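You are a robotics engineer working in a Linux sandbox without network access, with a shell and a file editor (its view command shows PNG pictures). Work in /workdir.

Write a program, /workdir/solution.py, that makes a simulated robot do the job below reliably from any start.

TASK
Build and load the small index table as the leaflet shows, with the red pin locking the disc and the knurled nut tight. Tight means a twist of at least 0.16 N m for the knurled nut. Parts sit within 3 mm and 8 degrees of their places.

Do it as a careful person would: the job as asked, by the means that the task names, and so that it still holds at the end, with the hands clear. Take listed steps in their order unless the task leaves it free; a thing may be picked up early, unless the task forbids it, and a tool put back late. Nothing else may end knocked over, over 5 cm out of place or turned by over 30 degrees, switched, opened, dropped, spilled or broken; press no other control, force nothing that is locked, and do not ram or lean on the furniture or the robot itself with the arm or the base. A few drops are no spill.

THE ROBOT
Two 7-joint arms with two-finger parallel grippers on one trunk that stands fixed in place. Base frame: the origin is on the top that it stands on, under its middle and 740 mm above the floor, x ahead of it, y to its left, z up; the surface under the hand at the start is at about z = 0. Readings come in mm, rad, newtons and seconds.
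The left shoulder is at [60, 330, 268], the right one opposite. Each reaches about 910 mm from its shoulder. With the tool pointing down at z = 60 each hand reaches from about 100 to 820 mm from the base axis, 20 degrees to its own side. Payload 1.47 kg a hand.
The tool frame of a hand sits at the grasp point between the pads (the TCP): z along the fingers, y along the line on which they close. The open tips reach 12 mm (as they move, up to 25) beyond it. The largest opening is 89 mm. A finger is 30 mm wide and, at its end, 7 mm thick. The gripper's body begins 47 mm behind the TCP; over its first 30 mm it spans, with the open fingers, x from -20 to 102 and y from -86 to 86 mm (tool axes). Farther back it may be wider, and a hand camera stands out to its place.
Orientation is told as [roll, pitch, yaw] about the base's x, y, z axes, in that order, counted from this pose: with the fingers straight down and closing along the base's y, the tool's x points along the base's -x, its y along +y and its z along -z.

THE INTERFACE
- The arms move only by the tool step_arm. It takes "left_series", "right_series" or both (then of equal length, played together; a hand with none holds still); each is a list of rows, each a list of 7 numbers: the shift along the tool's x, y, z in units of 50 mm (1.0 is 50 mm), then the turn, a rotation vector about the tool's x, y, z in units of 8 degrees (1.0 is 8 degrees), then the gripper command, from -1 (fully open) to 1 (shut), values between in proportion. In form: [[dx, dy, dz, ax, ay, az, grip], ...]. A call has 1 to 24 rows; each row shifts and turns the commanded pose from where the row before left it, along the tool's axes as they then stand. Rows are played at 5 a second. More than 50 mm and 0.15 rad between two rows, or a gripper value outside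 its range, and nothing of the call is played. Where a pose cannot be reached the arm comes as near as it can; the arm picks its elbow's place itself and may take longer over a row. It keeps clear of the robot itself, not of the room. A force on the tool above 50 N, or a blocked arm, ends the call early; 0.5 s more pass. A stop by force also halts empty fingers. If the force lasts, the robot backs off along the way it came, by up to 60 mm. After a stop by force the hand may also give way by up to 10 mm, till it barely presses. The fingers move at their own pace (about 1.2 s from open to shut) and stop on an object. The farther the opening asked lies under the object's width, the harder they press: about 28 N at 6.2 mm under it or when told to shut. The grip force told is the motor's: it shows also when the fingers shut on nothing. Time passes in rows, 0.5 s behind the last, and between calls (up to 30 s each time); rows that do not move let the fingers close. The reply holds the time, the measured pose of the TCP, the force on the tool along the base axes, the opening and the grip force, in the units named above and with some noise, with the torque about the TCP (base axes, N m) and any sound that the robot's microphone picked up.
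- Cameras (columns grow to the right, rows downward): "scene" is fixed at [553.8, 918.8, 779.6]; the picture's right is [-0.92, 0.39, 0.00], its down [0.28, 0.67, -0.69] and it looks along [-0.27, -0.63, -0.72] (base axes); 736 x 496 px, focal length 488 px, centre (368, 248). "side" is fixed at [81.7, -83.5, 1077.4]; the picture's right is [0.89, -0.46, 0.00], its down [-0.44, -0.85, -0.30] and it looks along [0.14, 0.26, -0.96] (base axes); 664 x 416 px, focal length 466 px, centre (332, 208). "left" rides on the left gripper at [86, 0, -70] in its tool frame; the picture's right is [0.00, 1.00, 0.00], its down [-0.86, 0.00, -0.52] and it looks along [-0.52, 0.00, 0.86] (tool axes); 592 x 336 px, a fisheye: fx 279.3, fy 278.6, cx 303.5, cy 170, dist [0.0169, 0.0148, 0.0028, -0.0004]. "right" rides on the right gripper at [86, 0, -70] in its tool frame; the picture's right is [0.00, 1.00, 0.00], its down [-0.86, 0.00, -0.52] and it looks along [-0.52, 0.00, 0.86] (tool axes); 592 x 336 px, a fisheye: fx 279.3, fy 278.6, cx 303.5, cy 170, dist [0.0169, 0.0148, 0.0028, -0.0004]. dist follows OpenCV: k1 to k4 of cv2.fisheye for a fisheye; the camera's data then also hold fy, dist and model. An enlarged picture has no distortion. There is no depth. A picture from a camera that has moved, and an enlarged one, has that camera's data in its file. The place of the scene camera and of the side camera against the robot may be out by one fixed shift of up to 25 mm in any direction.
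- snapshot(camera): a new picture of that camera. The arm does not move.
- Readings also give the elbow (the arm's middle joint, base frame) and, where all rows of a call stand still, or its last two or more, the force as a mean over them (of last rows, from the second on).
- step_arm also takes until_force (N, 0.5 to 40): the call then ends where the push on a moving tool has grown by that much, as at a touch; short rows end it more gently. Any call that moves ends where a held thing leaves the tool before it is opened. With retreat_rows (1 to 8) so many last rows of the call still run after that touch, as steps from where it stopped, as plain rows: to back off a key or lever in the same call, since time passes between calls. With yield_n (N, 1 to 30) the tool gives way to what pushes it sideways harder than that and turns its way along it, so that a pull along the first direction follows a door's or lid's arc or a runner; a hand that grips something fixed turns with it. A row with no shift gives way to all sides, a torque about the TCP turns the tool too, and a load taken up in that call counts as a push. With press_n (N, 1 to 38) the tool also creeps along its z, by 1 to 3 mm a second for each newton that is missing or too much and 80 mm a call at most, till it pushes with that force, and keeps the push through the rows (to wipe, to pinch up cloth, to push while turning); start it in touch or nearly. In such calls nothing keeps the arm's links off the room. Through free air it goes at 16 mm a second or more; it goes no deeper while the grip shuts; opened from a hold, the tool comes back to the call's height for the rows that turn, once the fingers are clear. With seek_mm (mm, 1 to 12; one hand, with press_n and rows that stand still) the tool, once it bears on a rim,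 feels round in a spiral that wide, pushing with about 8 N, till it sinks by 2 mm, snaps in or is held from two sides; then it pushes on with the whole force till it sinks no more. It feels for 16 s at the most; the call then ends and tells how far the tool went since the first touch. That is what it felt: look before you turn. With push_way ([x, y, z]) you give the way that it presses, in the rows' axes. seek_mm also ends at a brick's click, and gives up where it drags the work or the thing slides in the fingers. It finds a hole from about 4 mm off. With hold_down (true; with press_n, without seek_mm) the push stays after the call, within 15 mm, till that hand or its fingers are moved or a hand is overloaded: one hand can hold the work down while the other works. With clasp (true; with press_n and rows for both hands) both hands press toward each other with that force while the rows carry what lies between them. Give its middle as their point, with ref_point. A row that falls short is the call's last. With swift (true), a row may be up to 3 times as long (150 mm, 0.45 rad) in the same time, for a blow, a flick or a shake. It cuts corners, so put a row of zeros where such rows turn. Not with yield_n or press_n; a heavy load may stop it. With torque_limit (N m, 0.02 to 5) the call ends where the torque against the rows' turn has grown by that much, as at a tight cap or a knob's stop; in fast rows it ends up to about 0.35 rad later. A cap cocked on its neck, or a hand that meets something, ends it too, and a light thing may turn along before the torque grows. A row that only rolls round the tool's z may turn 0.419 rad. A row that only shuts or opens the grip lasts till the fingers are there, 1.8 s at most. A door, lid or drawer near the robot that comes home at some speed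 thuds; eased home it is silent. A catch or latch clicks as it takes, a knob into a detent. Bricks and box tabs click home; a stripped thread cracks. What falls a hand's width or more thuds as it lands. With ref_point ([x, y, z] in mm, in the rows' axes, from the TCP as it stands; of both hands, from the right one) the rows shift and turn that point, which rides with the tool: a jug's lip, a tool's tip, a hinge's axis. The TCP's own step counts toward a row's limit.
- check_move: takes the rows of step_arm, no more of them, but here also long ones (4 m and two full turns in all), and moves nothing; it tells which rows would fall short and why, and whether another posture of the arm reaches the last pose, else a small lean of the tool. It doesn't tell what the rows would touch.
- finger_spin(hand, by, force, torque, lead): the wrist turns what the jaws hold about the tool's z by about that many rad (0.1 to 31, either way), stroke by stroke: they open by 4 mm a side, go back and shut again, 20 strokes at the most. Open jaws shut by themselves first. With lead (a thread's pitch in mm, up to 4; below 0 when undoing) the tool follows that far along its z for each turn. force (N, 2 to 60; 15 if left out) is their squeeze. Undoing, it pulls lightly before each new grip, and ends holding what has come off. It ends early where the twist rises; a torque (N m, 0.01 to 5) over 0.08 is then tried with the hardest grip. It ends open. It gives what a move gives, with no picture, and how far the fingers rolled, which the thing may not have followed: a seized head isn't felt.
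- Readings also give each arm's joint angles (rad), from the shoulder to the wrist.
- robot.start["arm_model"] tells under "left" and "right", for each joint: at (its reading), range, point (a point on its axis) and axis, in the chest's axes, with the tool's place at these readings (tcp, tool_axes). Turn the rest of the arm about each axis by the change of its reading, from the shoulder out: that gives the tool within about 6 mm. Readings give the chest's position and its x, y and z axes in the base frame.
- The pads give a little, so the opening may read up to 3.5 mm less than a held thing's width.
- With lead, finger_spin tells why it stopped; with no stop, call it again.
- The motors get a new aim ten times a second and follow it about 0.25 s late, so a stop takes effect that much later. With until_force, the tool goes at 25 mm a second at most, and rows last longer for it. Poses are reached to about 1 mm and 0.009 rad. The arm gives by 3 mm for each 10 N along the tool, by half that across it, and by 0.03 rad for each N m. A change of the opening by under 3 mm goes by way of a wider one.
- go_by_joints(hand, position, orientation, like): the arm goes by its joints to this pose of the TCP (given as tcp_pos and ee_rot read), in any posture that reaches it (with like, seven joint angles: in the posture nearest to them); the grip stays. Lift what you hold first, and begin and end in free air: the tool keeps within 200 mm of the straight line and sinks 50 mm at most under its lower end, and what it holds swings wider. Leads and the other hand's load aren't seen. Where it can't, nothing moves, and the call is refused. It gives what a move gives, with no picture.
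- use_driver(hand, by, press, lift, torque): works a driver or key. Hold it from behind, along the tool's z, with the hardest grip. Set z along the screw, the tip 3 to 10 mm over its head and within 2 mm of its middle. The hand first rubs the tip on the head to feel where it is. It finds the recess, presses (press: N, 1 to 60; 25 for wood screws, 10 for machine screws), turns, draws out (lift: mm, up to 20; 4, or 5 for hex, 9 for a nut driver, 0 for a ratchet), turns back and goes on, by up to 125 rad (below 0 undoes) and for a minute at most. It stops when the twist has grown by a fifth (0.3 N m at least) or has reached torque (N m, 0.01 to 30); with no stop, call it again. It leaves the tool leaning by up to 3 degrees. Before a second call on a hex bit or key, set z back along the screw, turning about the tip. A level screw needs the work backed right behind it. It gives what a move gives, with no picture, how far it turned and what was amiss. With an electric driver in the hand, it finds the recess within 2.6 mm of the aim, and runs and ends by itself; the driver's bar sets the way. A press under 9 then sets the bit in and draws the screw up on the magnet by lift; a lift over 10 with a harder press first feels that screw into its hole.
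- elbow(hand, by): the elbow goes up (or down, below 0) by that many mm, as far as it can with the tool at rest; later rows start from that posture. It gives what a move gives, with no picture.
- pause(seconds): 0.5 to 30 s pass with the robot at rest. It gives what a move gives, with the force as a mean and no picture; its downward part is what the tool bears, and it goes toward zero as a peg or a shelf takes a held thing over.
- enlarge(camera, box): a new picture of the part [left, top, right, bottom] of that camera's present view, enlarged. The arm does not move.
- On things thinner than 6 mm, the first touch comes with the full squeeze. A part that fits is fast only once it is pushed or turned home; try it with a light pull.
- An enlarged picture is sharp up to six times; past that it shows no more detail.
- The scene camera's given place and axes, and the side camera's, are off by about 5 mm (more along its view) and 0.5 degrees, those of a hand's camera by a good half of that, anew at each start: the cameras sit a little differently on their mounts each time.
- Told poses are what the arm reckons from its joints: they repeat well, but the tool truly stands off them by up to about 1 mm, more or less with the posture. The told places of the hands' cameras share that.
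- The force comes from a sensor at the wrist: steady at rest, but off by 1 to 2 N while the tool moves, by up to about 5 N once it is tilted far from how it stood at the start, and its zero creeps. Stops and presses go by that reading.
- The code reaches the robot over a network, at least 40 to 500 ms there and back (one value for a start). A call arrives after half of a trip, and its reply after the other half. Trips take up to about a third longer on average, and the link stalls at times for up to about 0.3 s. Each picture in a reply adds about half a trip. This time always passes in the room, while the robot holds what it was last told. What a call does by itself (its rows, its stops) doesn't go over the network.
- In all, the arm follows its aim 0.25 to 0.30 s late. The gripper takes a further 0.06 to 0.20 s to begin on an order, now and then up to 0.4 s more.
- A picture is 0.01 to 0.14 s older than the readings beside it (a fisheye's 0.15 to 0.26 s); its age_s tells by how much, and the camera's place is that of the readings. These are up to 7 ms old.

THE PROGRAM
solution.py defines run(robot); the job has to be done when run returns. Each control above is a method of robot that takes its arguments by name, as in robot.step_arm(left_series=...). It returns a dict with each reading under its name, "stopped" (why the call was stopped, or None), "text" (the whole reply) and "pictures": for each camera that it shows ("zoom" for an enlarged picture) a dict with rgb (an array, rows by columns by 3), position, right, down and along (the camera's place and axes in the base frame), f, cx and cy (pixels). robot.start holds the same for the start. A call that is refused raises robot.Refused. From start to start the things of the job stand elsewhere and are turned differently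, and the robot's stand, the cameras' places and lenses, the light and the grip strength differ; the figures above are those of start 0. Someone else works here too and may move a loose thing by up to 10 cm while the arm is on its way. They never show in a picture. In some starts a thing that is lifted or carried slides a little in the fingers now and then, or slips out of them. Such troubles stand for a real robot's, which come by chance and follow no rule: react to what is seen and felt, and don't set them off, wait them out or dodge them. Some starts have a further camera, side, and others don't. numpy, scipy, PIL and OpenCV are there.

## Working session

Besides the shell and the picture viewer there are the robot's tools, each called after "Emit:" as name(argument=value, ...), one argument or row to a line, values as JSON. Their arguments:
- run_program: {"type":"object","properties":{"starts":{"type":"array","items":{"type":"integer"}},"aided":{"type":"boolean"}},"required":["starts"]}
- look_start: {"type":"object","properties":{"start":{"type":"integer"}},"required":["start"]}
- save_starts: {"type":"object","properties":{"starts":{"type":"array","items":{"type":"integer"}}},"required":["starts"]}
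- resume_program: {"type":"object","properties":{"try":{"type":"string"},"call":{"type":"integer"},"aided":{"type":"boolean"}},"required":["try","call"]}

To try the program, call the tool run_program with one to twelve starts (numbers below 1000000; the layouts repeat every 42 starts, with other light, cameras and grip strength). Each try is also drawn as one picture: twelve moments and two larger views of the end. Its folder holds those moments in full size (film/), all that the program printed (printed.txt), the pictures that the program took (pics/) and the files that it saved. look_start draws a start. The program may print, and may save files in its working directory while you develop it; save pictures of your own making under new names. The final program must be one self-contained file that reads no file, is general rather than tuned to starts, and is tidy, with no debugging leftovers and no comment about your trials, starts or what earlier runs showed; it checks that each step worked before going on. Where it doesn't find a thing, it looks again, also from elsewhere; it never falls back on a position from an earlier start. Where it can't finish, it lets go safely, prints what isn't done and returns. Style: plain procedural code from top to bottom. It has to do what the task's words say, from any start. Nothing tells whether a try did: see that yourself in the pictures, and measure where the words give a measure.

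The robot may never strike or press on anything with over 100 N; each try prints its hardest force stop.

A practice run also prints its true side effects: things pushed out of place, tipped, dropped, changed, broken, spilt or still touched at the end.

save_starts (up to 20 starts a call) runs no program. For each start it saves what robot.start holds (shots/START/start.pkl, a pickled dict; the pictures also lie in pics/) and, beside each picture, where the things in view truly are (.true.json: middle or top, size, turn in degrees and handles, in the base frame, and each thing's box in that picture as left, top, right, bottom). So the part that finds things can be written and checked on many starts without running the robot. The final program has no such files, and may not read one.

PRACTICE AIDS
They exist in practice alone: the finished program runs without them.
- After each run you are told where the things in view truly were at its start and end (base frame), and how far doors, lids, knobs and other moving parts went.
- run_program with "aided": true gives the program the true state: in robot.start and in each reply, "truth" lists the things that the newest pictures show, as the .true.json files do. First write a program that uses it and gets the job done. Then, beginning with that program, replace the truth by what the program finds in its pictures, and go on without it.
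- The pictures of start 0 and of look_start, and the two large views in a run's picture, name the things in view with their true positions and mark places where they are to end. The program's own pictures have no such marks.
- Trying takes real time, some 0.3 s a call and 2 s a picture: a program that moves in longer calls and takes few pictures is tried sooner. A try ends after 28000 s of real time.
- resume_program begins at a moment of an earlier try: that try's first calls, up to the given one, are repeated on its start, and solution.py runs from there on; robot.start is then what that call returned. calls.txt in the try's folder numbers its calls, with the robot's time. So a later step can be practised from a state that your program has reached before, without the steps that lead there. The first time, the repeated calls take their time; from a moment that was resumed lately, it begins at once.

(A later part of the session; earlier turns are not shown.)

```bash
cd /workdir; cat > tile.py <<'E'
import sys
from PIL import Image
def tile(files,out,cols=2,rot=0,scale=1):
    ims=[Image.open(f).convert('RGB').rotate(rot) for f in files]
    ims=[i.resize((int(i.width*scale),int(i.height*scale)),Image.LANCZOS) if scale!=1 else i for i in ims]
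    w=max(i.width for i in ims);h=max(i.height for i in ims)
    rows=(len(ims)+cols-1)//cols
    o=Image.new('RGB',(w*cols,h*rows))
    for k,i in enumerate(ims): o.paste(i,((k%cols)*w,(k//cols)*h))
    o.save(out)
if __name__=='__main__':
    tile(sys.argv[5:],sys.argv[1],int(sys.argv[2]),int(sys.argv[3]),float(sys.argv[4]))
E
cd runs/003_start0; python3 ../../tile.py ../../pics/a.png 2 180 1.2 leaf_e.png leaf_b.png leaf_c.png leaf_d.png;  python3 ../../tile.py ../../pics/b.png 2 0 1 parts_r.png parts_scene.png parts_side.png ../002_start0/base_scene.png
```

```text
(no output)
```

View /workdir/pics/a.png

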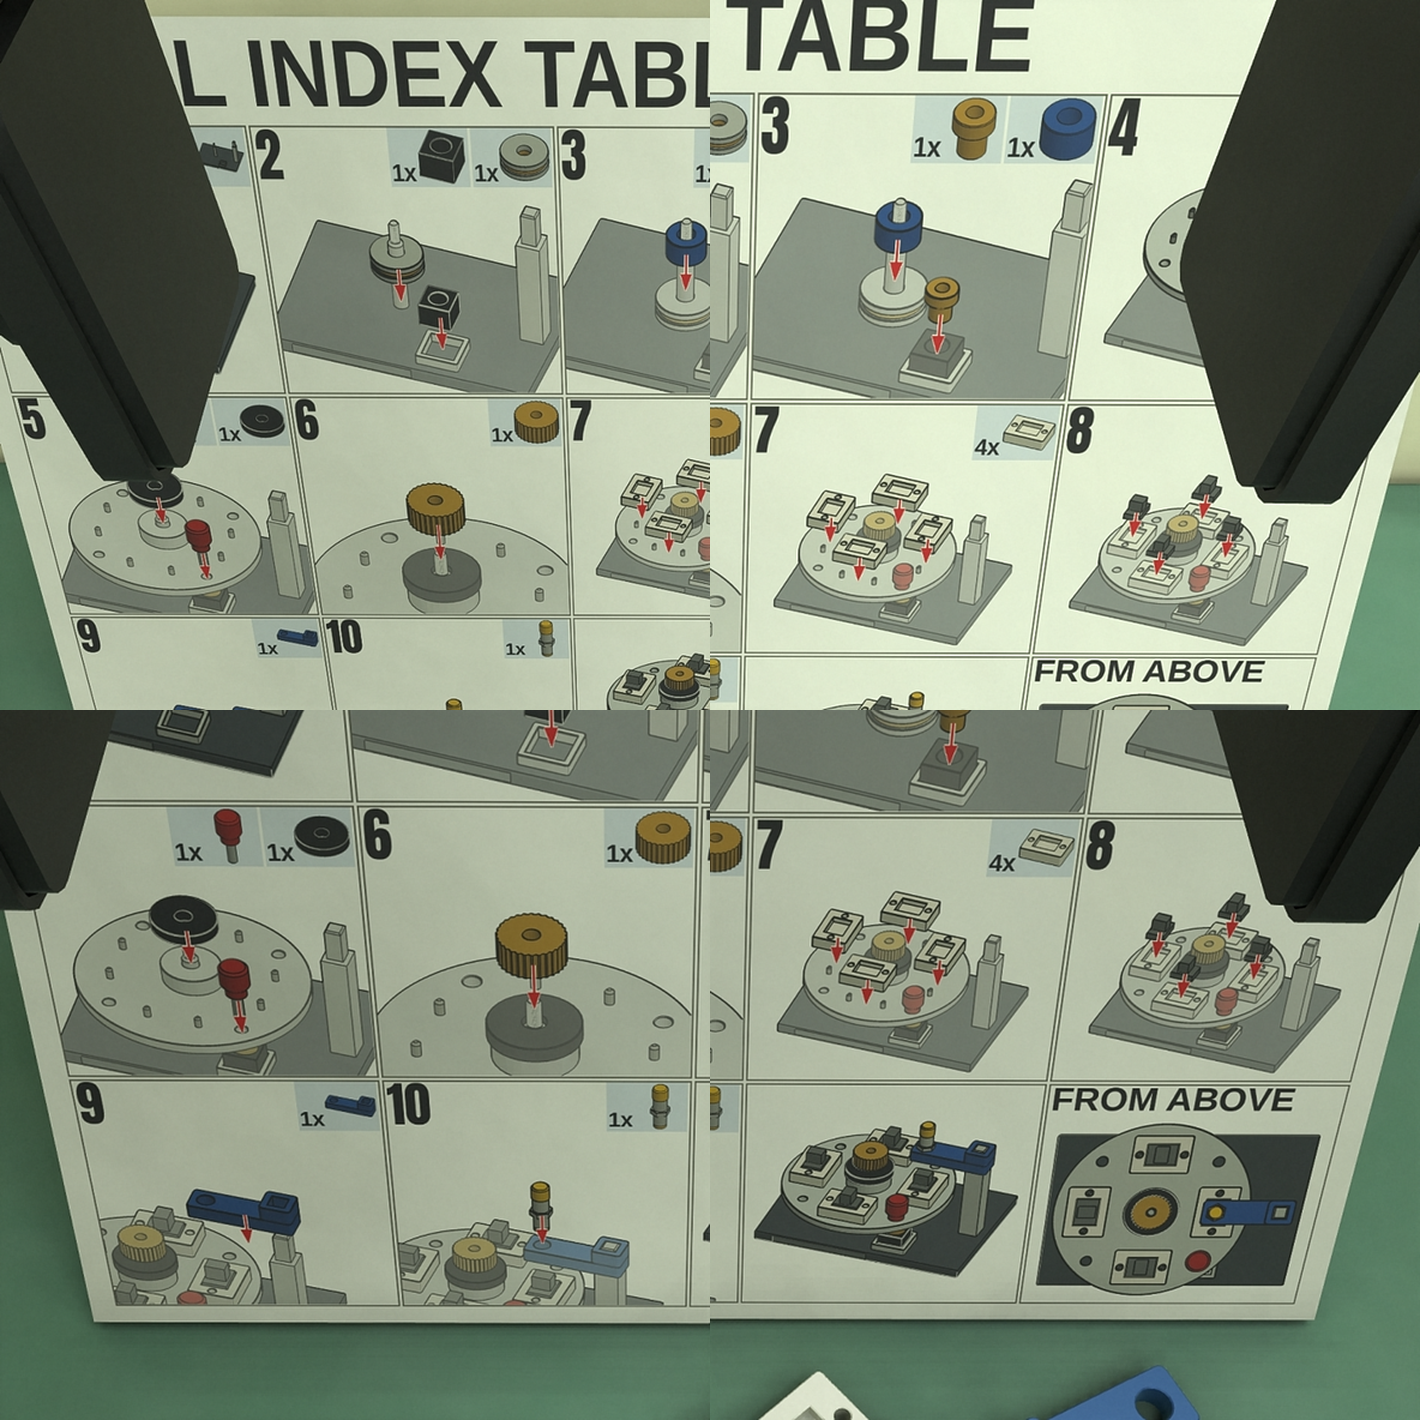

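View /workdir/pics/b.png

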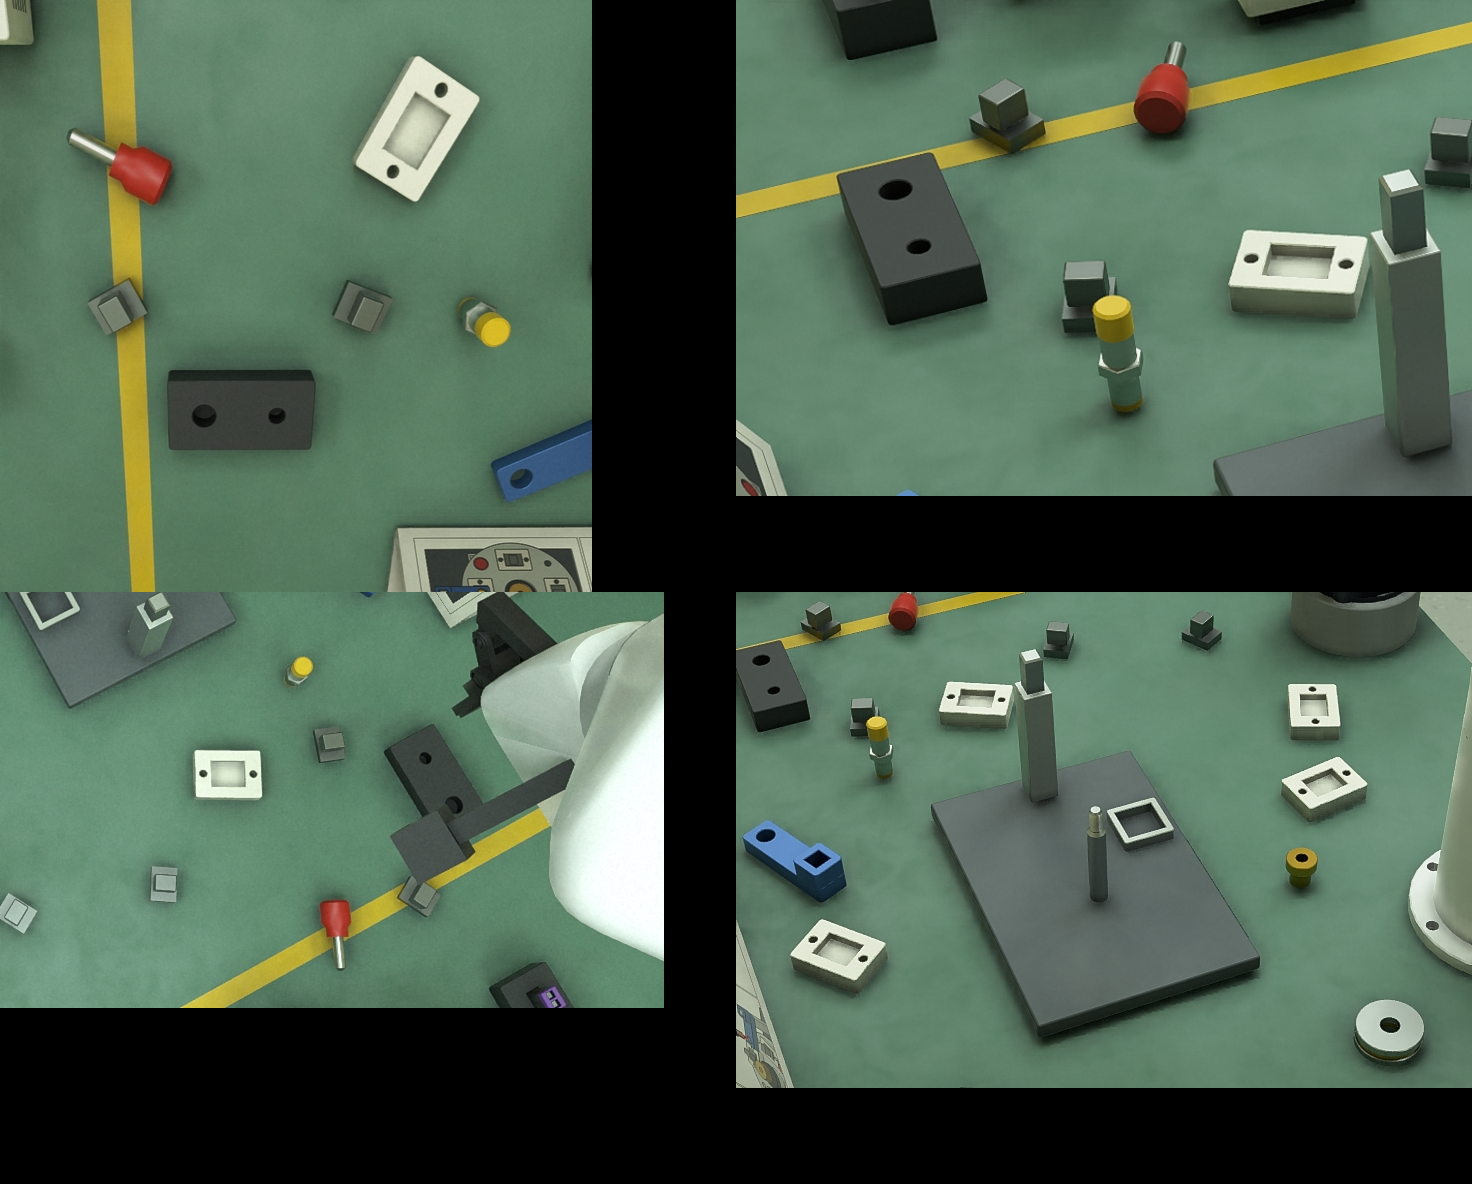

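```bash
cd /workdir; python3 tile.py pics/a.png 3 0 1 shots/{1,2,3,4,5,6,7,8,9}/pics/000_side.png;  python3 tile.py pics/b.png 3 0 0.9 shots/{1,2,3,4,5,6,7,8,9}/pics/000_scene.png
```

```text
(no output)
```

View /workdir/pics/a.png

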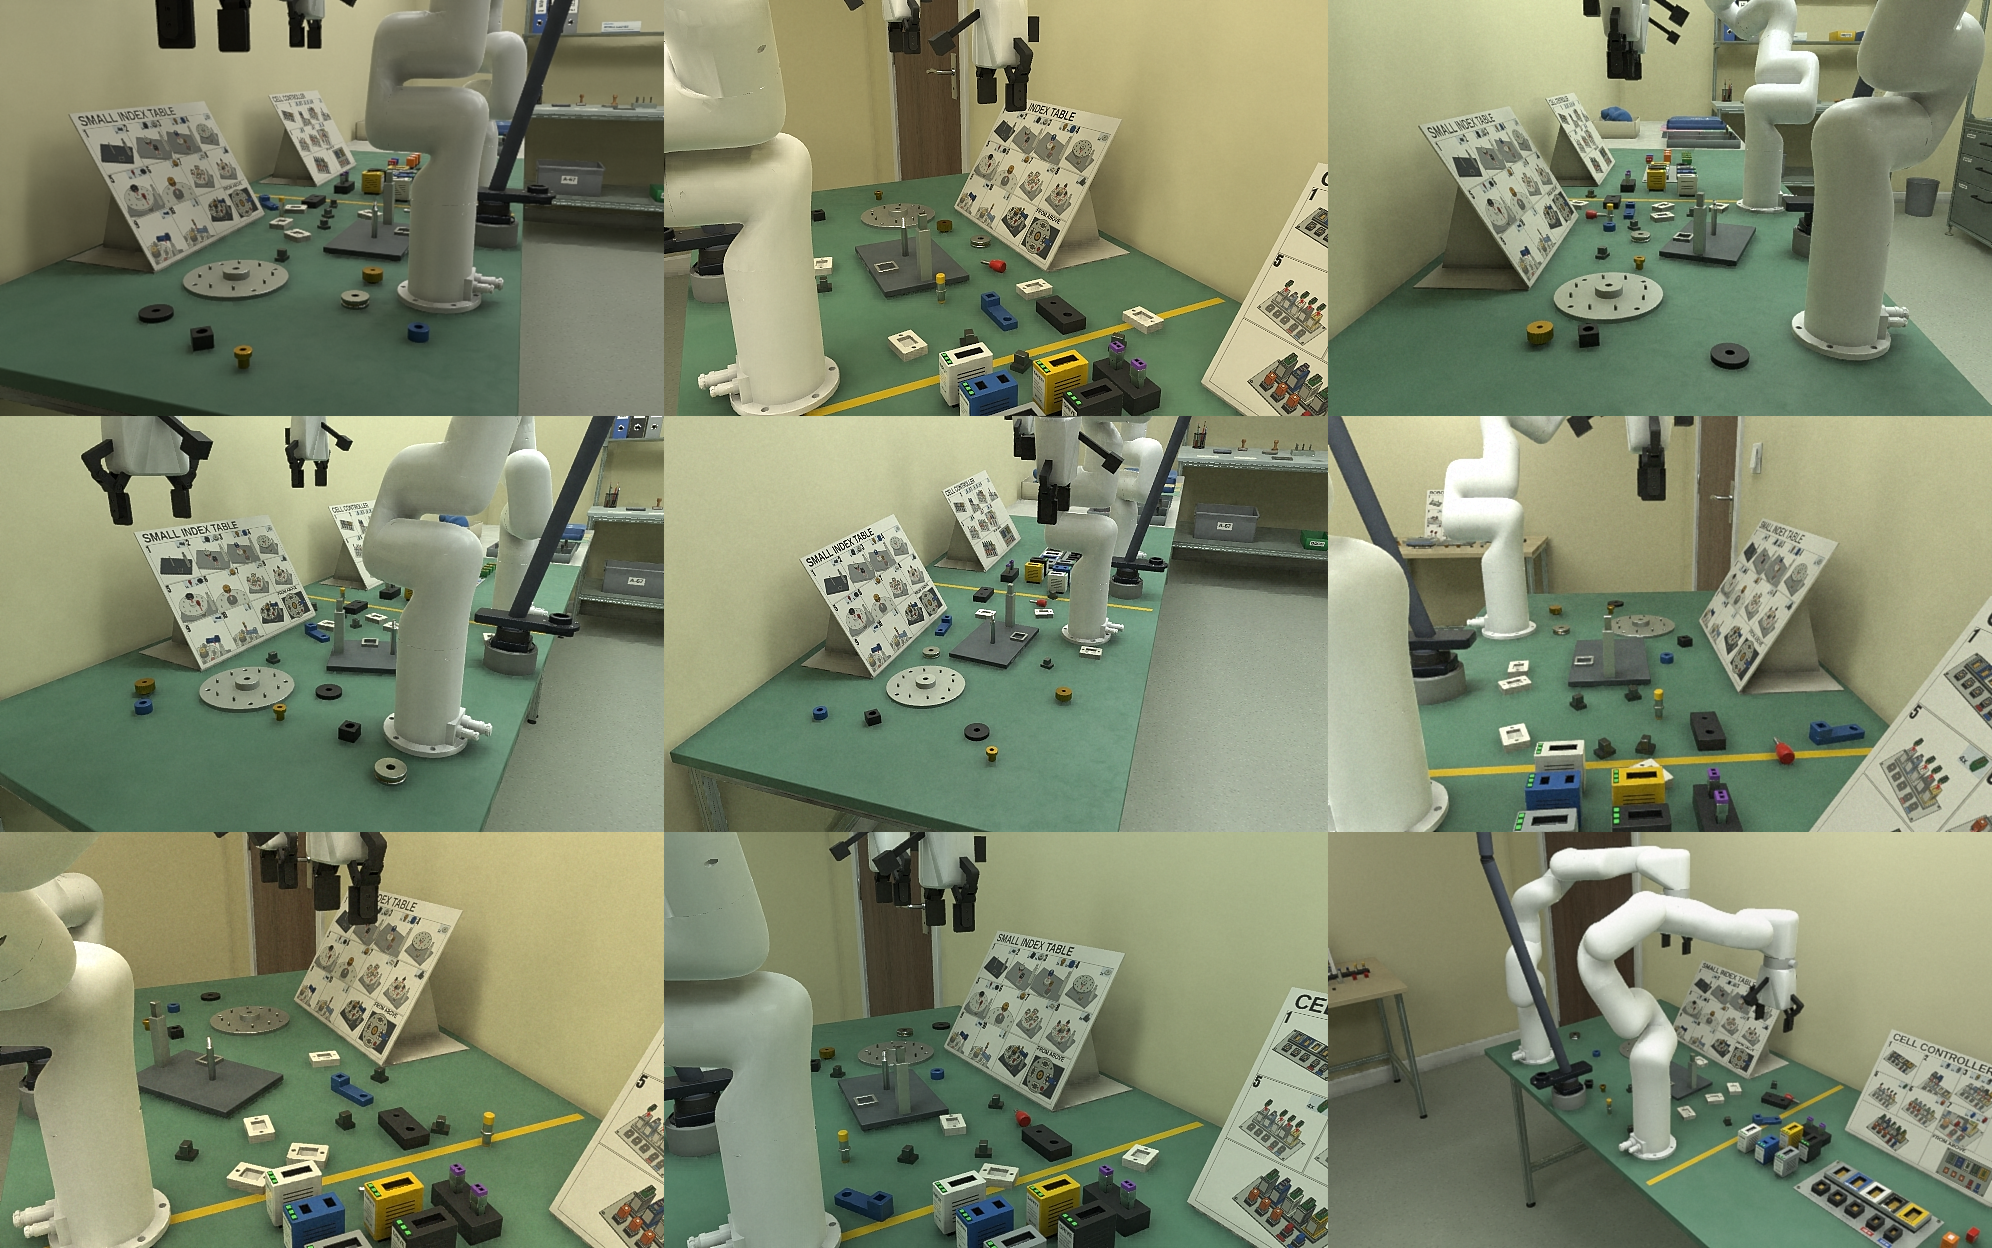

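View /workdir/pics/b.png

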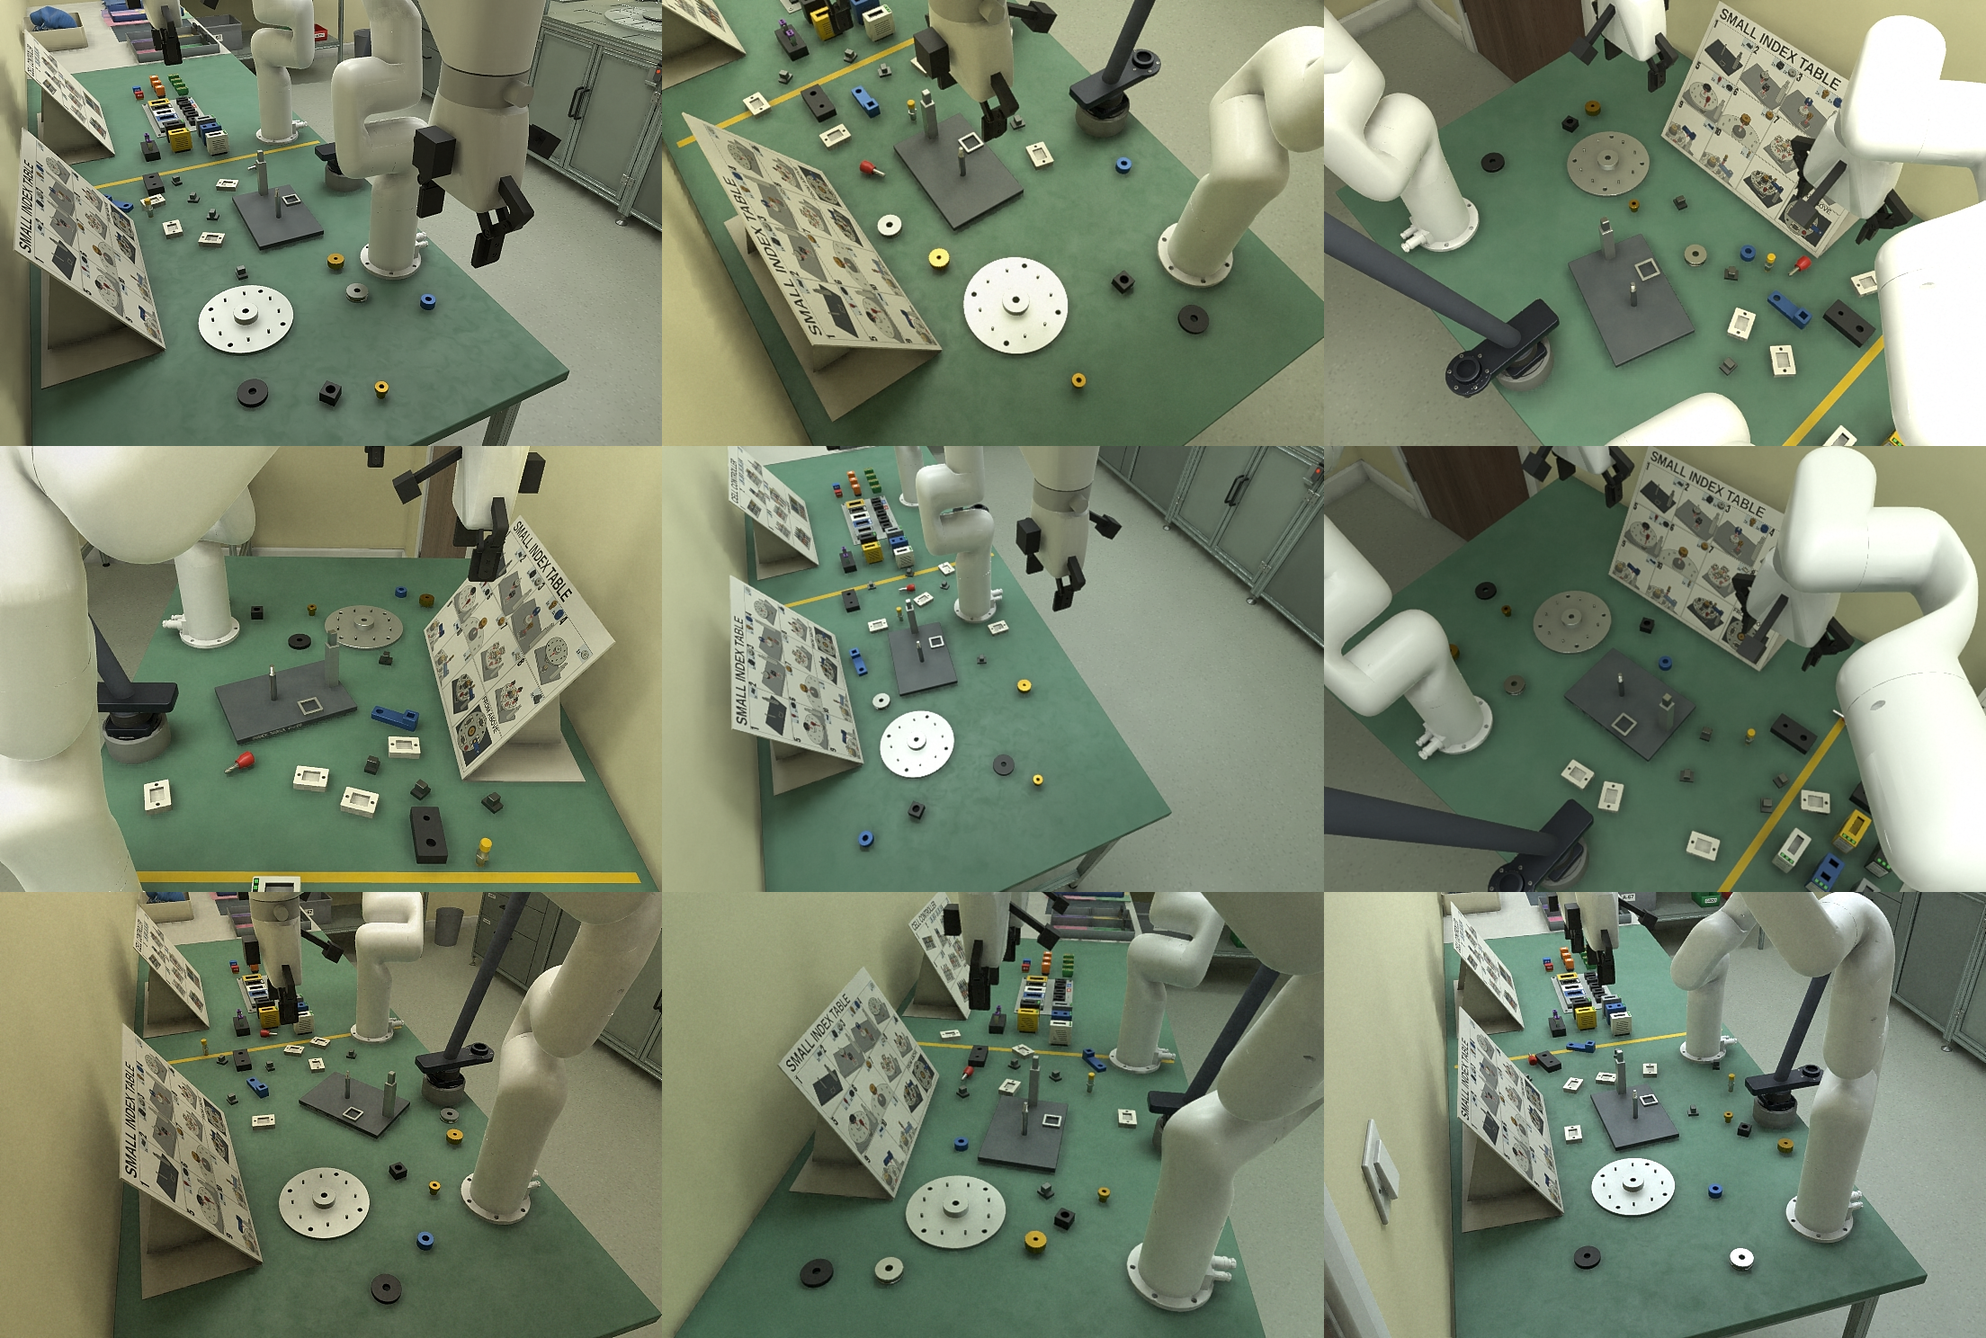

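```bash
cd /workdir
python3 - <<'E'
import json,glob,numpy as np
for s in range(20):
    d={}
    for f in glob.glob(f'shots/{s}/pics/*.true.json'):
        for t in json.load(open(f))['things']: d[(t['name'],tuple(t['centre']))]=t
    T=list(d.values()); b=[t for t in T if 'base' in t['name']][0]
    P=np.array([t['centre'][:2] for t in T]); 
    dl=np.hypot(*(P-[60,330]).T); dr=np.hypot(*(P-[60,-330]).T)
    bc=np.array(b['centre'][:2])
    print(s,len(T),'base',bc,b['yaw'],'dL %.0f dR %.0f'%(np.hypot(*(bc-[60,330])),np.hypot(*(bc-[60,-330]))),'x',P[:,0].min(),P[:,0].max(),'y',P[:,1].min(),P[:,1].max(),'maxL %.0f maxR %.0f minL %.0f minR %.0f maxmin %.0f'%(dl.max(),dr.max(),dl.min(),dr.min(),np.minimum(dl,dr).max()))
E
cat > solution.py <<'E'
import numpy as np, pickle, time
from scipy.spatial.transform import Rotation as Ro
R0=np.diag([-1.,1,-1])
def rot(r,h): return Ro.from_euler('xyz',r[h+'_ee_rot']).as_matrix()@R0
def run(robot):
    r=robot.start
    def show(tag,r,h='left'): print(tag,r['time_s'],r[h+'_tcp_pos'],r[h+'_ee_rot'],r[h+'_joint angles'],r[h+'_width'],r[h+'_force'],r['stopped'],r.get(h+" joints allow a turn about the tool's z of"),list(r['pictures']))
    for i in range(4):
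        r=robot.step_arm(left_series=[[0,0,0,0,0,0,-1]]); show('still',r)
    for i in range(3):
        p=robot.snapshot(camera='left')['pictures']['left']; print(p['position'],p['right'],p['along'])
    for i in range(4):
        r=robot.step_arm(left_series=[[0.004,0,0,0,0,0,-1]]); show('0.2mm',r)
    for i in range(6):
        r=robot.step_arm(left_series=[[0,0,0,0,0,-3,-1]]*2); show('yaw',r)
    for i in range(3):
        r=robot.step_arm(left_series=[[0,0,0,0,0,3,-1]]*4); show('yawb',r)
    for g in (-.5,0,.5,.8,1,-1):
        r=robot.step_arm(left_series=[[0,0,0,0,0,0,g]]); show('grip%s'%g,r)
    r=robot.step_arm(left_series=[[0,0,0.9,0,0,0,-1]]*4); show('down',r)
    r=robot.step_arm(left_series=[[0,0,0,0,0,0,-1]]); show('still',r)
    for rows in ([[0,0,0,0,0,10,-1]],[[0,0,0,0,0,-30,-1]],[[0,-14,3,0,0,0,-1]],[[6,0,3,0,0,0,-1]],[[-5,0,0,0,0,0,-1],[-3,0,0,0,0,0,-1]],[[0,0,2,0,8,0,-1]],[[0,0,2,0,-8,0,-1]]):
        t=time.time();r=robot.check_move(left_series=rows); print(rows,{k:v for k,v in r.items()},time.time()-t)
E
```

```text
0 16 base [305. 205.] -90.0 dL 275 dR 588 x 85.0 479.0 y -150.0 669.0 maxL 585 maxR 1042 minL 135 minR 314 maxmin 476
1 16 base [219.  79.] -92.0 dL 297 dR 439 x 66.0 549.0 y -177.0 613.0 maxL 667 maxR 961 minL 131 minR 317 maxmin 531
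2 16 base [305. -45.] -90.0 dL 448 dR 376 x 43.0 554.0 y -439.0 418.0 maxL 881 maxR 789 minL 122 minR 160 maxmin 523
3 16 base [209. -34.] 72.0 dL 393 dR 331 x 172.0 539.0 y -418.0 393.0 maxL 879 maxR 768 minL 166 minR 116 maxmin 479
4 16 base [234. 103.] 23.0 dL 286 dR 467 x 60.0 554.0 y -129.0 499.0 maxL 674 maxR 933 minL 114 minR 210 maxmin 533
5 16 base [263. 457.] -95.0 dL 239 dR 813 x 29.0 494.0 y 106.0 891.0 maxL 693 maxR 1276 minL 111 minR 459 maxmin 693
6 16 base [305. 105.] -90.0 dL 333 dR 499 x 128.0 640.0 y -285.0 548.0 maxL 790 maxR 915 minL 128 minR 189 maxmin 593
7 16 base [221. -19.] 127.0 dL 384 dR 350 x 29.0 502.0 y -313.0 446.0 maxL 770 maxR 821 minL 114 minR 144 maxmin 495
8 16 base [305.   8.] -95.0 dL 405 dR 417 x 96.0 587.0 y -389.0 403.0 maxL 867 maxR 903 minL 176 minR 105 maxmin 532
9 16 base [321. -89.] -87.0 dL 494 dR 355 x 53.0 545.0 y -441.0 387.0 maxL 835 maxR 775 minL 193 minR 85 maxmin 492
10 16 base [286. 231.] 179.0 dL 247 dR 605 x 111.0 620.0 y -150.0 705.0 maxL 717 maxR 1064 minL 121 minR 296 maxmin 599
11 16 base [305. -95.] -90.0 dL 491 dR 339 x 145.0 521.0 y -423.0 335.0 maxL 831 maxR 718 minL 217 minR 111 maxmin 517
12 16 base [254. 204.] -101.0 dL 231 dR 568 x 68.0 527.0 y -169.0 576.0 maxL 650 maxR 1019 minL 125 minR 240 maxmin 528
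13 16 base [361. -12.] 11.0 dL 456 dR 438 x 61.0 475.0 y -371.0 391.0 maxL 814 maxR 773 minL 160 minR 103 maxmin 438
14 16 base [305. -95.] -90.0 dL 491 dR 339 x 78.0 596.0 y -470.0 295.0 maxL 891 maxR 739 minL 114 minR 108 maxmin 539
15 16 base [ 250. -113.] -16.0 dL 482 dR 288 x 156.0 578.0 y -461.0 408.0 maxL 928 maxR 813 minL 154 minR 154 maxmin 520
16 16 base [284.  21.] -85.0 dL 382 dR 416 x 74.0 521.0 y -312.0 445.0 maxL 746 maxR 851 minL 195 minR 114 maxmin 481
17 16 base [ 340. -144.] -93.0 dL 551 dR 336 x 142.0 585.0 y -531.0 358.0 maxL 943 maxR 724 minL 150 minR 102 maxmin 528
18 16 base [280. 251.] 1.0 dL 234 dR 621 x 30.0 592.0 y -90.0 710.0 maxL 620 maxR 1064 minL 110 minR 263 maxmin 620
19 16 base [252. 182.] -83.0 dL 242 dR 547 x 25.0 405.0 y -217.0 682.0 maxL 611 maxR 1032 minL 107 minR 203 maxmin 437
```

Emit:
run_program(
  starts=[0],
)

```text
start 0: the program ran to its end; ended at 32 s after 35 calls; force stops 0; side effects: none; picture: runs/004_start0/film.png
truly, at the start (base frame, mm): index table base middle [305.0, 205.0, 66.0], turned -90.0 degrees; thrust bearing middle [182.0, 396.0, 7.0], turned -13.0 degrees; spindle spacer middle [193.0, 538.0, 8.0], turned 15.0 degrees; lock block middle [432.0, 362.0, 10.0], turned 153.0 degrees; lock bush middle [170.0, 251.0, 11.0], turned -140.0 degrees; index disc middle [402.0, 498.0, 11.0], turned 99.0 degrees; hub cover middle [356.0, 669.0, 5.0], turned -11.0 degrees; nest block middle [85.0, 99.0, 7.0], turned 67.0 degrees; test piece middle [122.0, -22.0, 11.0], turned 121.0 degrees; nest block middle [313.0, -6.0, 7.0], turned 152.0 degrees; test piece middle [395.0, -22.0, 11.0], turned 70.0 degrees; nest block middle [474.0, 203.0, 7.0], turned 131.0 degrees; test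 piece middle [394.0, -150.0, 11.0], turned -62.0 degrees; nest block middle [117.0, 179.0, 7.0], turned 9.0 degrees; test piece middle [230.0, -55.0, 11.0], turned 59.0 degrees; sensor arm middle [479.0, 105.0, 13.0], turned 116.0 degrees
truly, at the end (base frame, mm): index table base middle [305.0, 205.0, 66.0], turned -90.0 degrees; thrust bearing middle [182.0, 396.0, 7.0], turned -13.0 degrees; spindle spacer middle [193.0, 538.0, 8.0], turned 15.0 degrees; lock block middle [432.0, 362.0, 10.0], turned 153.0 degrees; lock bush middle [170.0, 251.0, 11.0], turned -140.0 degrees; index disc middle [402.0, 498.0, 11.0], turned 99.0 degrees; hub cover middle [356.0, 669.0, 5.0], turned -11.0 degrees; nest block middle [85.0, 99.0, 7.0], turned 67.0 degrees; test piece middle [122.0, -22.0, 11.0], turned 121.0 degrees; nest block middle [313.0, -6.0, 7.0], turned 152.0 degrees; test piece middle [395.0, -22.0, 11.0], turned 70.0 degrees; nest block middle [474.0, 203.0, 7.0], turned 131.0 degrees; test piece middle [394.0, -150.0, 11.0], turned -62.0 degrees; nest block middle [117.0, 179.0, 7.0], turned 9.0 degrees; test piece middle [230.0, -55.0, 11.0], turned 59.0 degrees; sensor arm middle [479.0, 105.0, 13.0], turned 116.0 degrees
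 None [1.396, -5.934] []
grip-1 28.1 [394.6, 239.9, 389.0] [-0.003, -0.004, 0.002] [1.484, -0.724, -0.763, 1.957, -0.482, 1.728, -2.361] 88.8 [0.1, 0.1, 0.2] None [1.396, -5.934] []
down 29.6 [395.0, 240.3, 208.9] [-0.002, 0.0, 0.002] [1.442, -0.798, -0.99, 2.44, -0.672, 1.286, -2.295] 88.8 [-0.3, 0.3, 0.4] None [1.222, -5.934] []
still 30.5 [395.1, 240.1, 209.4] [-0.004, -0.004, 0.002] [1.438, -0.801, -0.986, 2.442, -0.674, 1.285, -2.295] 88.8 [-0.2, 0.1, 0.4] None [1.222, -5.934] []
[[0, 0, 0, 0, 0, 10, -1]] {'stopped': None, 'text': 'every row is in reach', 'every row is in reach': '', 'pictures': {}} 0.4065382480621338
[[0, 0, 0, 0, 0, -30, -1]] {'stopped': None, 'text': 'every row is in reach', 'every row is in reach': '', 'pictures': {}} 0.22517633438110352
[[0, -14, 3, 0, 0, 0, -1]] {'stopped': None, 'text': 'left hand would fall short: row 1 (row 1: the arm would meet the other arm; short by 491.0 mm and 0.0 rad; no clear posture reaches the last pose from here)', 'left hand would fall short': 'row 1 (row 1: the arm would meet the other arm; short by 491.0 mm and 0.0 rad; no clear posture reaches the last pose from here)', 'pictures': {}} 0.5626349449157715
[[6, 0, 3, 0, 0, 0, -1]] {'stopped': None, 'text': 'left hand would fall short: row 1 (row 1: joint 2, 4 at its end (1 is at the shoulder); short by 85.0 mm and 0.0 rad; no clear posture reaches the last pose from here)', 'left hand would fall short': 'row 1 (row 1: joint 2, 4 at its end (1 is at the shoulder); short by 85.0 mm and 0.0 rad; no clear posture reaches the last pose from here)', 'pictures': {}} 0.38379573822021484
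[[-5, 0, 0, 0, 0, 0, -1], [-3, 0, 0, 0, 0, 0, -1]] {'stopped': None, 'text': 'left hand would fall short: row 2 (row 2: joint 1 at its end (1 is at the shoulder); short by 44.0 mm and 0.0 rad; no clear posture reaches the last pose from here; it does with the tool turned by [0.0, -0.524, 0.0] rad about the base axes)', 'left hand would fall short': 'row 2 (row 2: joint 1 at its end (1 is at the shoulder); short by 44.0 mm and 0.0 rad; no clear posture reaches the last pose from here; it does with the tool turned by [0.0, -0.524, 0.0] rad about the base axes)', 'pictures': {}} 0.4168691635131836
[[0, 0, 2, 0, 8, 0, -1]] {'stopped': None, 'text': 'every row is in reach', 'every row is in reach': '', 'pictures': {}} 0.21804356575012207
[[0, 0, 2, 0, -8, 0, -1]] {'stopped': None, 'text': 'every row is in reach', 'every row is in reach': '', 'pictures': {}} 0.18138980865478516
```

```bash
cd /workdir; cat runs/004*/printed.txt
```

```text
still 0.9 [395.5, 240.2, 389.4] [0.0, -0.004, 0.0] [1.497, -0.728, -0.768, 1.953, -0.489, 1.735, -2.356] 88.8 [0.2, 0.1, -0.2] None [1.396, -5.934] []
still 1.8 [395.4, 240.2, 389.4] [0.0, -0.004, 0.0] [1.497, -0.728, -0.768, 1.953, -0.489, 1.735, -2.356] 88.8 [0.1, 0.1, -0.2] None [1.396, -5.934] []
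still 2.7 [395.4, 240.2, 389.4] [0.0, -0.004, 0.0] [1.497, -0.728, -0.768, 1.953, -0.489, 1.735, -2.356] 88.8 [0.0, 0.0, 0.0] None [1.396, -5.934] []
still 3.6 [395.4, 240.2, 389.4] [0.0, -0.004, 0.0] [1.497, -0.728, -0.768, 1.953, -0.489, 1.735, -2.358] 88.8 [-0.2, 0.1, -0.1] None [1.396, -5.934] []
[308.1 240.5 458.3] [-1.e-03  1.e+00  2.e-04] [ 5.208e-01  7.000e-04 -8.537e-01]
[308.1 240.5 458.3] [-1.e-03  1.e+00  2.e-04] [ 5.207e-01  7.000e-04 -8.538e-01]
[308.1 240.5 458.3] [-1.e-03  1.e+00  2.e-04] [ 5.208e-01  7.000e-04 -8.537e-01]
0.2mm 5.2 [395.4, 240.2, 389.4] [0.0, -0.004, 0.0] [1.497, -0.728, -0.768, 1.953, -0.489, 1.735, -2.356] 88.8 [0.2, 0.1, 0.2] None [1.396, -5.934] []
0.2mm 6.1 [395.4, 240.2, 389.4] [0.0, -0.004, 0.0] [1.497, -0.728, -0.768, 1.953, -0.489, 1.735, -2.356] 88.8 [0.0, 0.2, -0.1] None [1.396, -5.934] []
0.2mm 7.0 [395.4, 240.2, 389.4] [0.0, -0.004, 0.0] [1.497, -0.728, -0.768, 1.953, -0.489, 1.735, -2.356] 88.8 [0.2, 0.0, 0.2] None [1.396, -5.934] []
0.2mm 7.9 [394.3, 240.8, 389.2] [0.0, -0.004, 0.0] [1.494, -0.731, -0.764, 1.957, -0.49, 1.735, -2.356] 88.8 [-0.2, 0.2, 0.1] None [1.396, -5.934] []
yaw 9.0 [394.5, 239.9, 389.1] [0.0, -0.004, 0.841] [1.271, -0.607, -0.674, 1.969, -0.368, 1.665, -1.646] 88.8 [0.3, 0.4, 0.6] None [2.269, -5.236] []
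yaw 10.1 [394.6, 240.0, 388.9] [-0.002, -0.004, 1.677] [1.061, -0.529, -0.557, 1.977, -0.276, 1.623, -0.911] 88.8 [-0.4, 0.0, 0.2] None [3.142, -4.363] []
yaw 11.2 [394.8, 240.0, 389.4] [-0.003, -0.002, 2.522] [0.838, -0.471, -0.414, 1.979, -0.187, 1.6, -0.161] 88.8 [-0.2, 0.0, 0.3] None [4.014, -3.491] []
yaw 12.3 [394.4, 240.3, 389.0] [-0.002, 0.0, -2.927] [0.681, -0.447, -0.305, 1.984, -0.133, 1.588, 0.616] 88.8 [-0.2, 0.2, -0.4] None [4.887, -2.618] []
yaw 13.4 [394.8, 240.4, 389.5] [0.002, 0.002, -2.087] [0.49, -0.429, -0.168, 1.986, -0.072, 1.578, 1.391] 88.8 [-0.1, 0.0, -0.1] None [5.585, -1.745] []
yaw 14.5 [394.6, 240.3, 389.5] [0.004, 0.002, -1.25] [0.351, -0.422, -0.065, 1.988, -0.03, 1.576, 2.185] 88.8 [-0.1, 0.2, 0.3] None [6.283, -1.047] []
yawb 16.0 [394.4, 239.9, 389.0] [0.0, 0.002, -2.941] [0.663, -0.449, -0.293, 1.988, -0.126, 1.583, 0.599] 88.8 [0.8, -0.1, 0.7] None [4.887, -2.618] []
yawb 17.7 [394.4, 240.2, 389.2] [-0.002, 0.004, 1.674] [1.056, -0.532, -0.557, 1.979, -0.269, 1.62, -0.918] 88.8 [0.2, 0.0, -0.3] None [3.142, -4.363] []
yawb 19.2 [394.4, 239.7, 389.3] [-0.002, -0.003, -0.001] [1.485, -0.724, -0.761, 1.957, -0.483, 1.73, -2.363] 88.8 [0.1, 0.0, -0.1] None [1.396, -5.934] []
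grip-0.5 20.7 [394.6, 239.9, 389.1] [-0.003, -0.004, 0.002] [1.484, -0.724, -0.763, 1.957, -0.482, 1.728, -2.361] 66.8 [0.3, -0.1, -0.1] None [1.396, -5.934] []
grip0 22.0 [394.6, 239.9, 389.0] [-0.003, -0.004, 0.002] [1.484, -0.724, -0.763, 1.957, -0.482, 1.728, -2.361] 44.8 [0.0, 0.3, 0.1] None [1.396, -5.934] []
grip0.5 23.4 [394.6, 239.9, 389.0] [-0.003, -0.004, 0.002] [1.484, -0.724, -0.763, 1.957, -0.482, 1.728, -2.361] 22.0 [0.1, 0.3, -0.1] None [1.396, -5.934] []
grip0.8 24.7 [394.6, 239.9, 389.0] [-0.003, -0.004, 0.002] [1.484, -0.724, -0.763, 1.957, -0.482, 1.728, -2.361] 8.0 [0.1, 0.1, 0.0] None [1.396, -5.934] []
grip1 26.0 [394.6, 239.9, 389.0] [-0.003, -0.004, 0.002] [1.484, -0.724, -0.763, 1.957, -0.482, 1.728, -2.361] 0.0 [0.0, 0.1, 0.2] None [1.396, -5.934] []
grip-1 28.1 [394.6, 239.9, 389.0] [-0.003, -0.004, 0.002] [1.484, -0.724, -0.763, 1.957, -0.482, 1.728, -2.361] 88.8 [0.1, 0.1, 0.2] None [1.396, -5.934] []
down 29.6 [395.0, 240.3, 208.9] [-0.002, 0.0, 0.002] [1.442, -0.798, -0.99, 2.44, -0.672, 1.286, -2.295] 88.8 [-0.3, 0.3, 0.4] None [1.222, -5.934] []
still 30.5 [395.1, 240.1, 209.4] [-0.004, -0.004, 0.002] [1.438, -0.801, -0.986, 2.442, -0.674, 1.285, -2.295] 88.8 [-0.2, 0.1, 0.4] None [1.222, -5.934] []
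[[0, 0, 0, 0, 0, 10, -1]] {'stopped': None, 'text': 'every row is in reach', 'every row is in reach': '', 'pictures': {}} 0.4065382480621338
[[0, 0, 0, 0, 0, -30, -1]] {'stopped': None, 'text': 'every row is in reach', 'every row is in reach': '', 'pictures': {}} 0.22517633438110352
[[0, -14, 3, 0, 0, 0, -1]] {'stopped': None, 'text': 'left hand would fall short: row 1 (row 1: the arm would meet the other arm; short by 491.0 mm and 0.0 rad; no clear posture reaches the last pose from here)', 'left hand would fall short': 'row 1 (row 1: the arm would meet the other arm; short by 491.0 mm and 0.0 rad; no clear posture reaches the last pose from here)', 'pictures': {}} 0.5626349449157715
[[6, 0, 3, 0, 0, 0, -1]] {'stopped': None, 'text': 'left hand would fall short: row 1 (row 1: joint 2, 4 at its end (1 is at the shoulder); short by 85.0 mm and 0.0 rad; no clear posture reaches the last pose from here)', 'left hand would fall short': 'row 1 (row 1: joint 2, 4 at its end (1 is at the shoulder); short by 85.0 mm and 0.0 rad; no clear posture reaches the last pose from here)', 'pictures': {}} 0.38379573822021484
[[-5, 0, 0, 0, 0, 0, -1], [-3, 0, 0, 0, 0, 0, -1]] {'stopped': None, 'text': 'left hand would fall short: row 2 (row 2: joint 1 at its end (1 is at the shoulder); short by 44.0 mm and 0.0 rad; no clear posture reaches the last pose from here; it does with the tool turned by [0.0, -0.524, 0.0] rad about the base axes)', 'left hand would fall short': 'row 2 (row 2: joint 1 at its end (1 is at the shoulder); short by 44.0 mm and 0.0 rad; no clear posture reaches the last pose from here; it does with the tool turned by [0.0, -0.524, 0.0] rad about the base axes)', 'pictures': {}} 0.4168691635131836
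[[0, 0, 2, 0, 8, 0, -1]] {'stopped': None, 'text': 'every row is in reach', 'every row is in reach': '', 'pictures': {}} 0.21804356575012207
[[0, 0, 2, 0, -8, 0, -1]] {'stopped': None, 'text': 'every row is in reach', 'every row is in reach': '', 'pictures': {}} 0.18138980865478516
```

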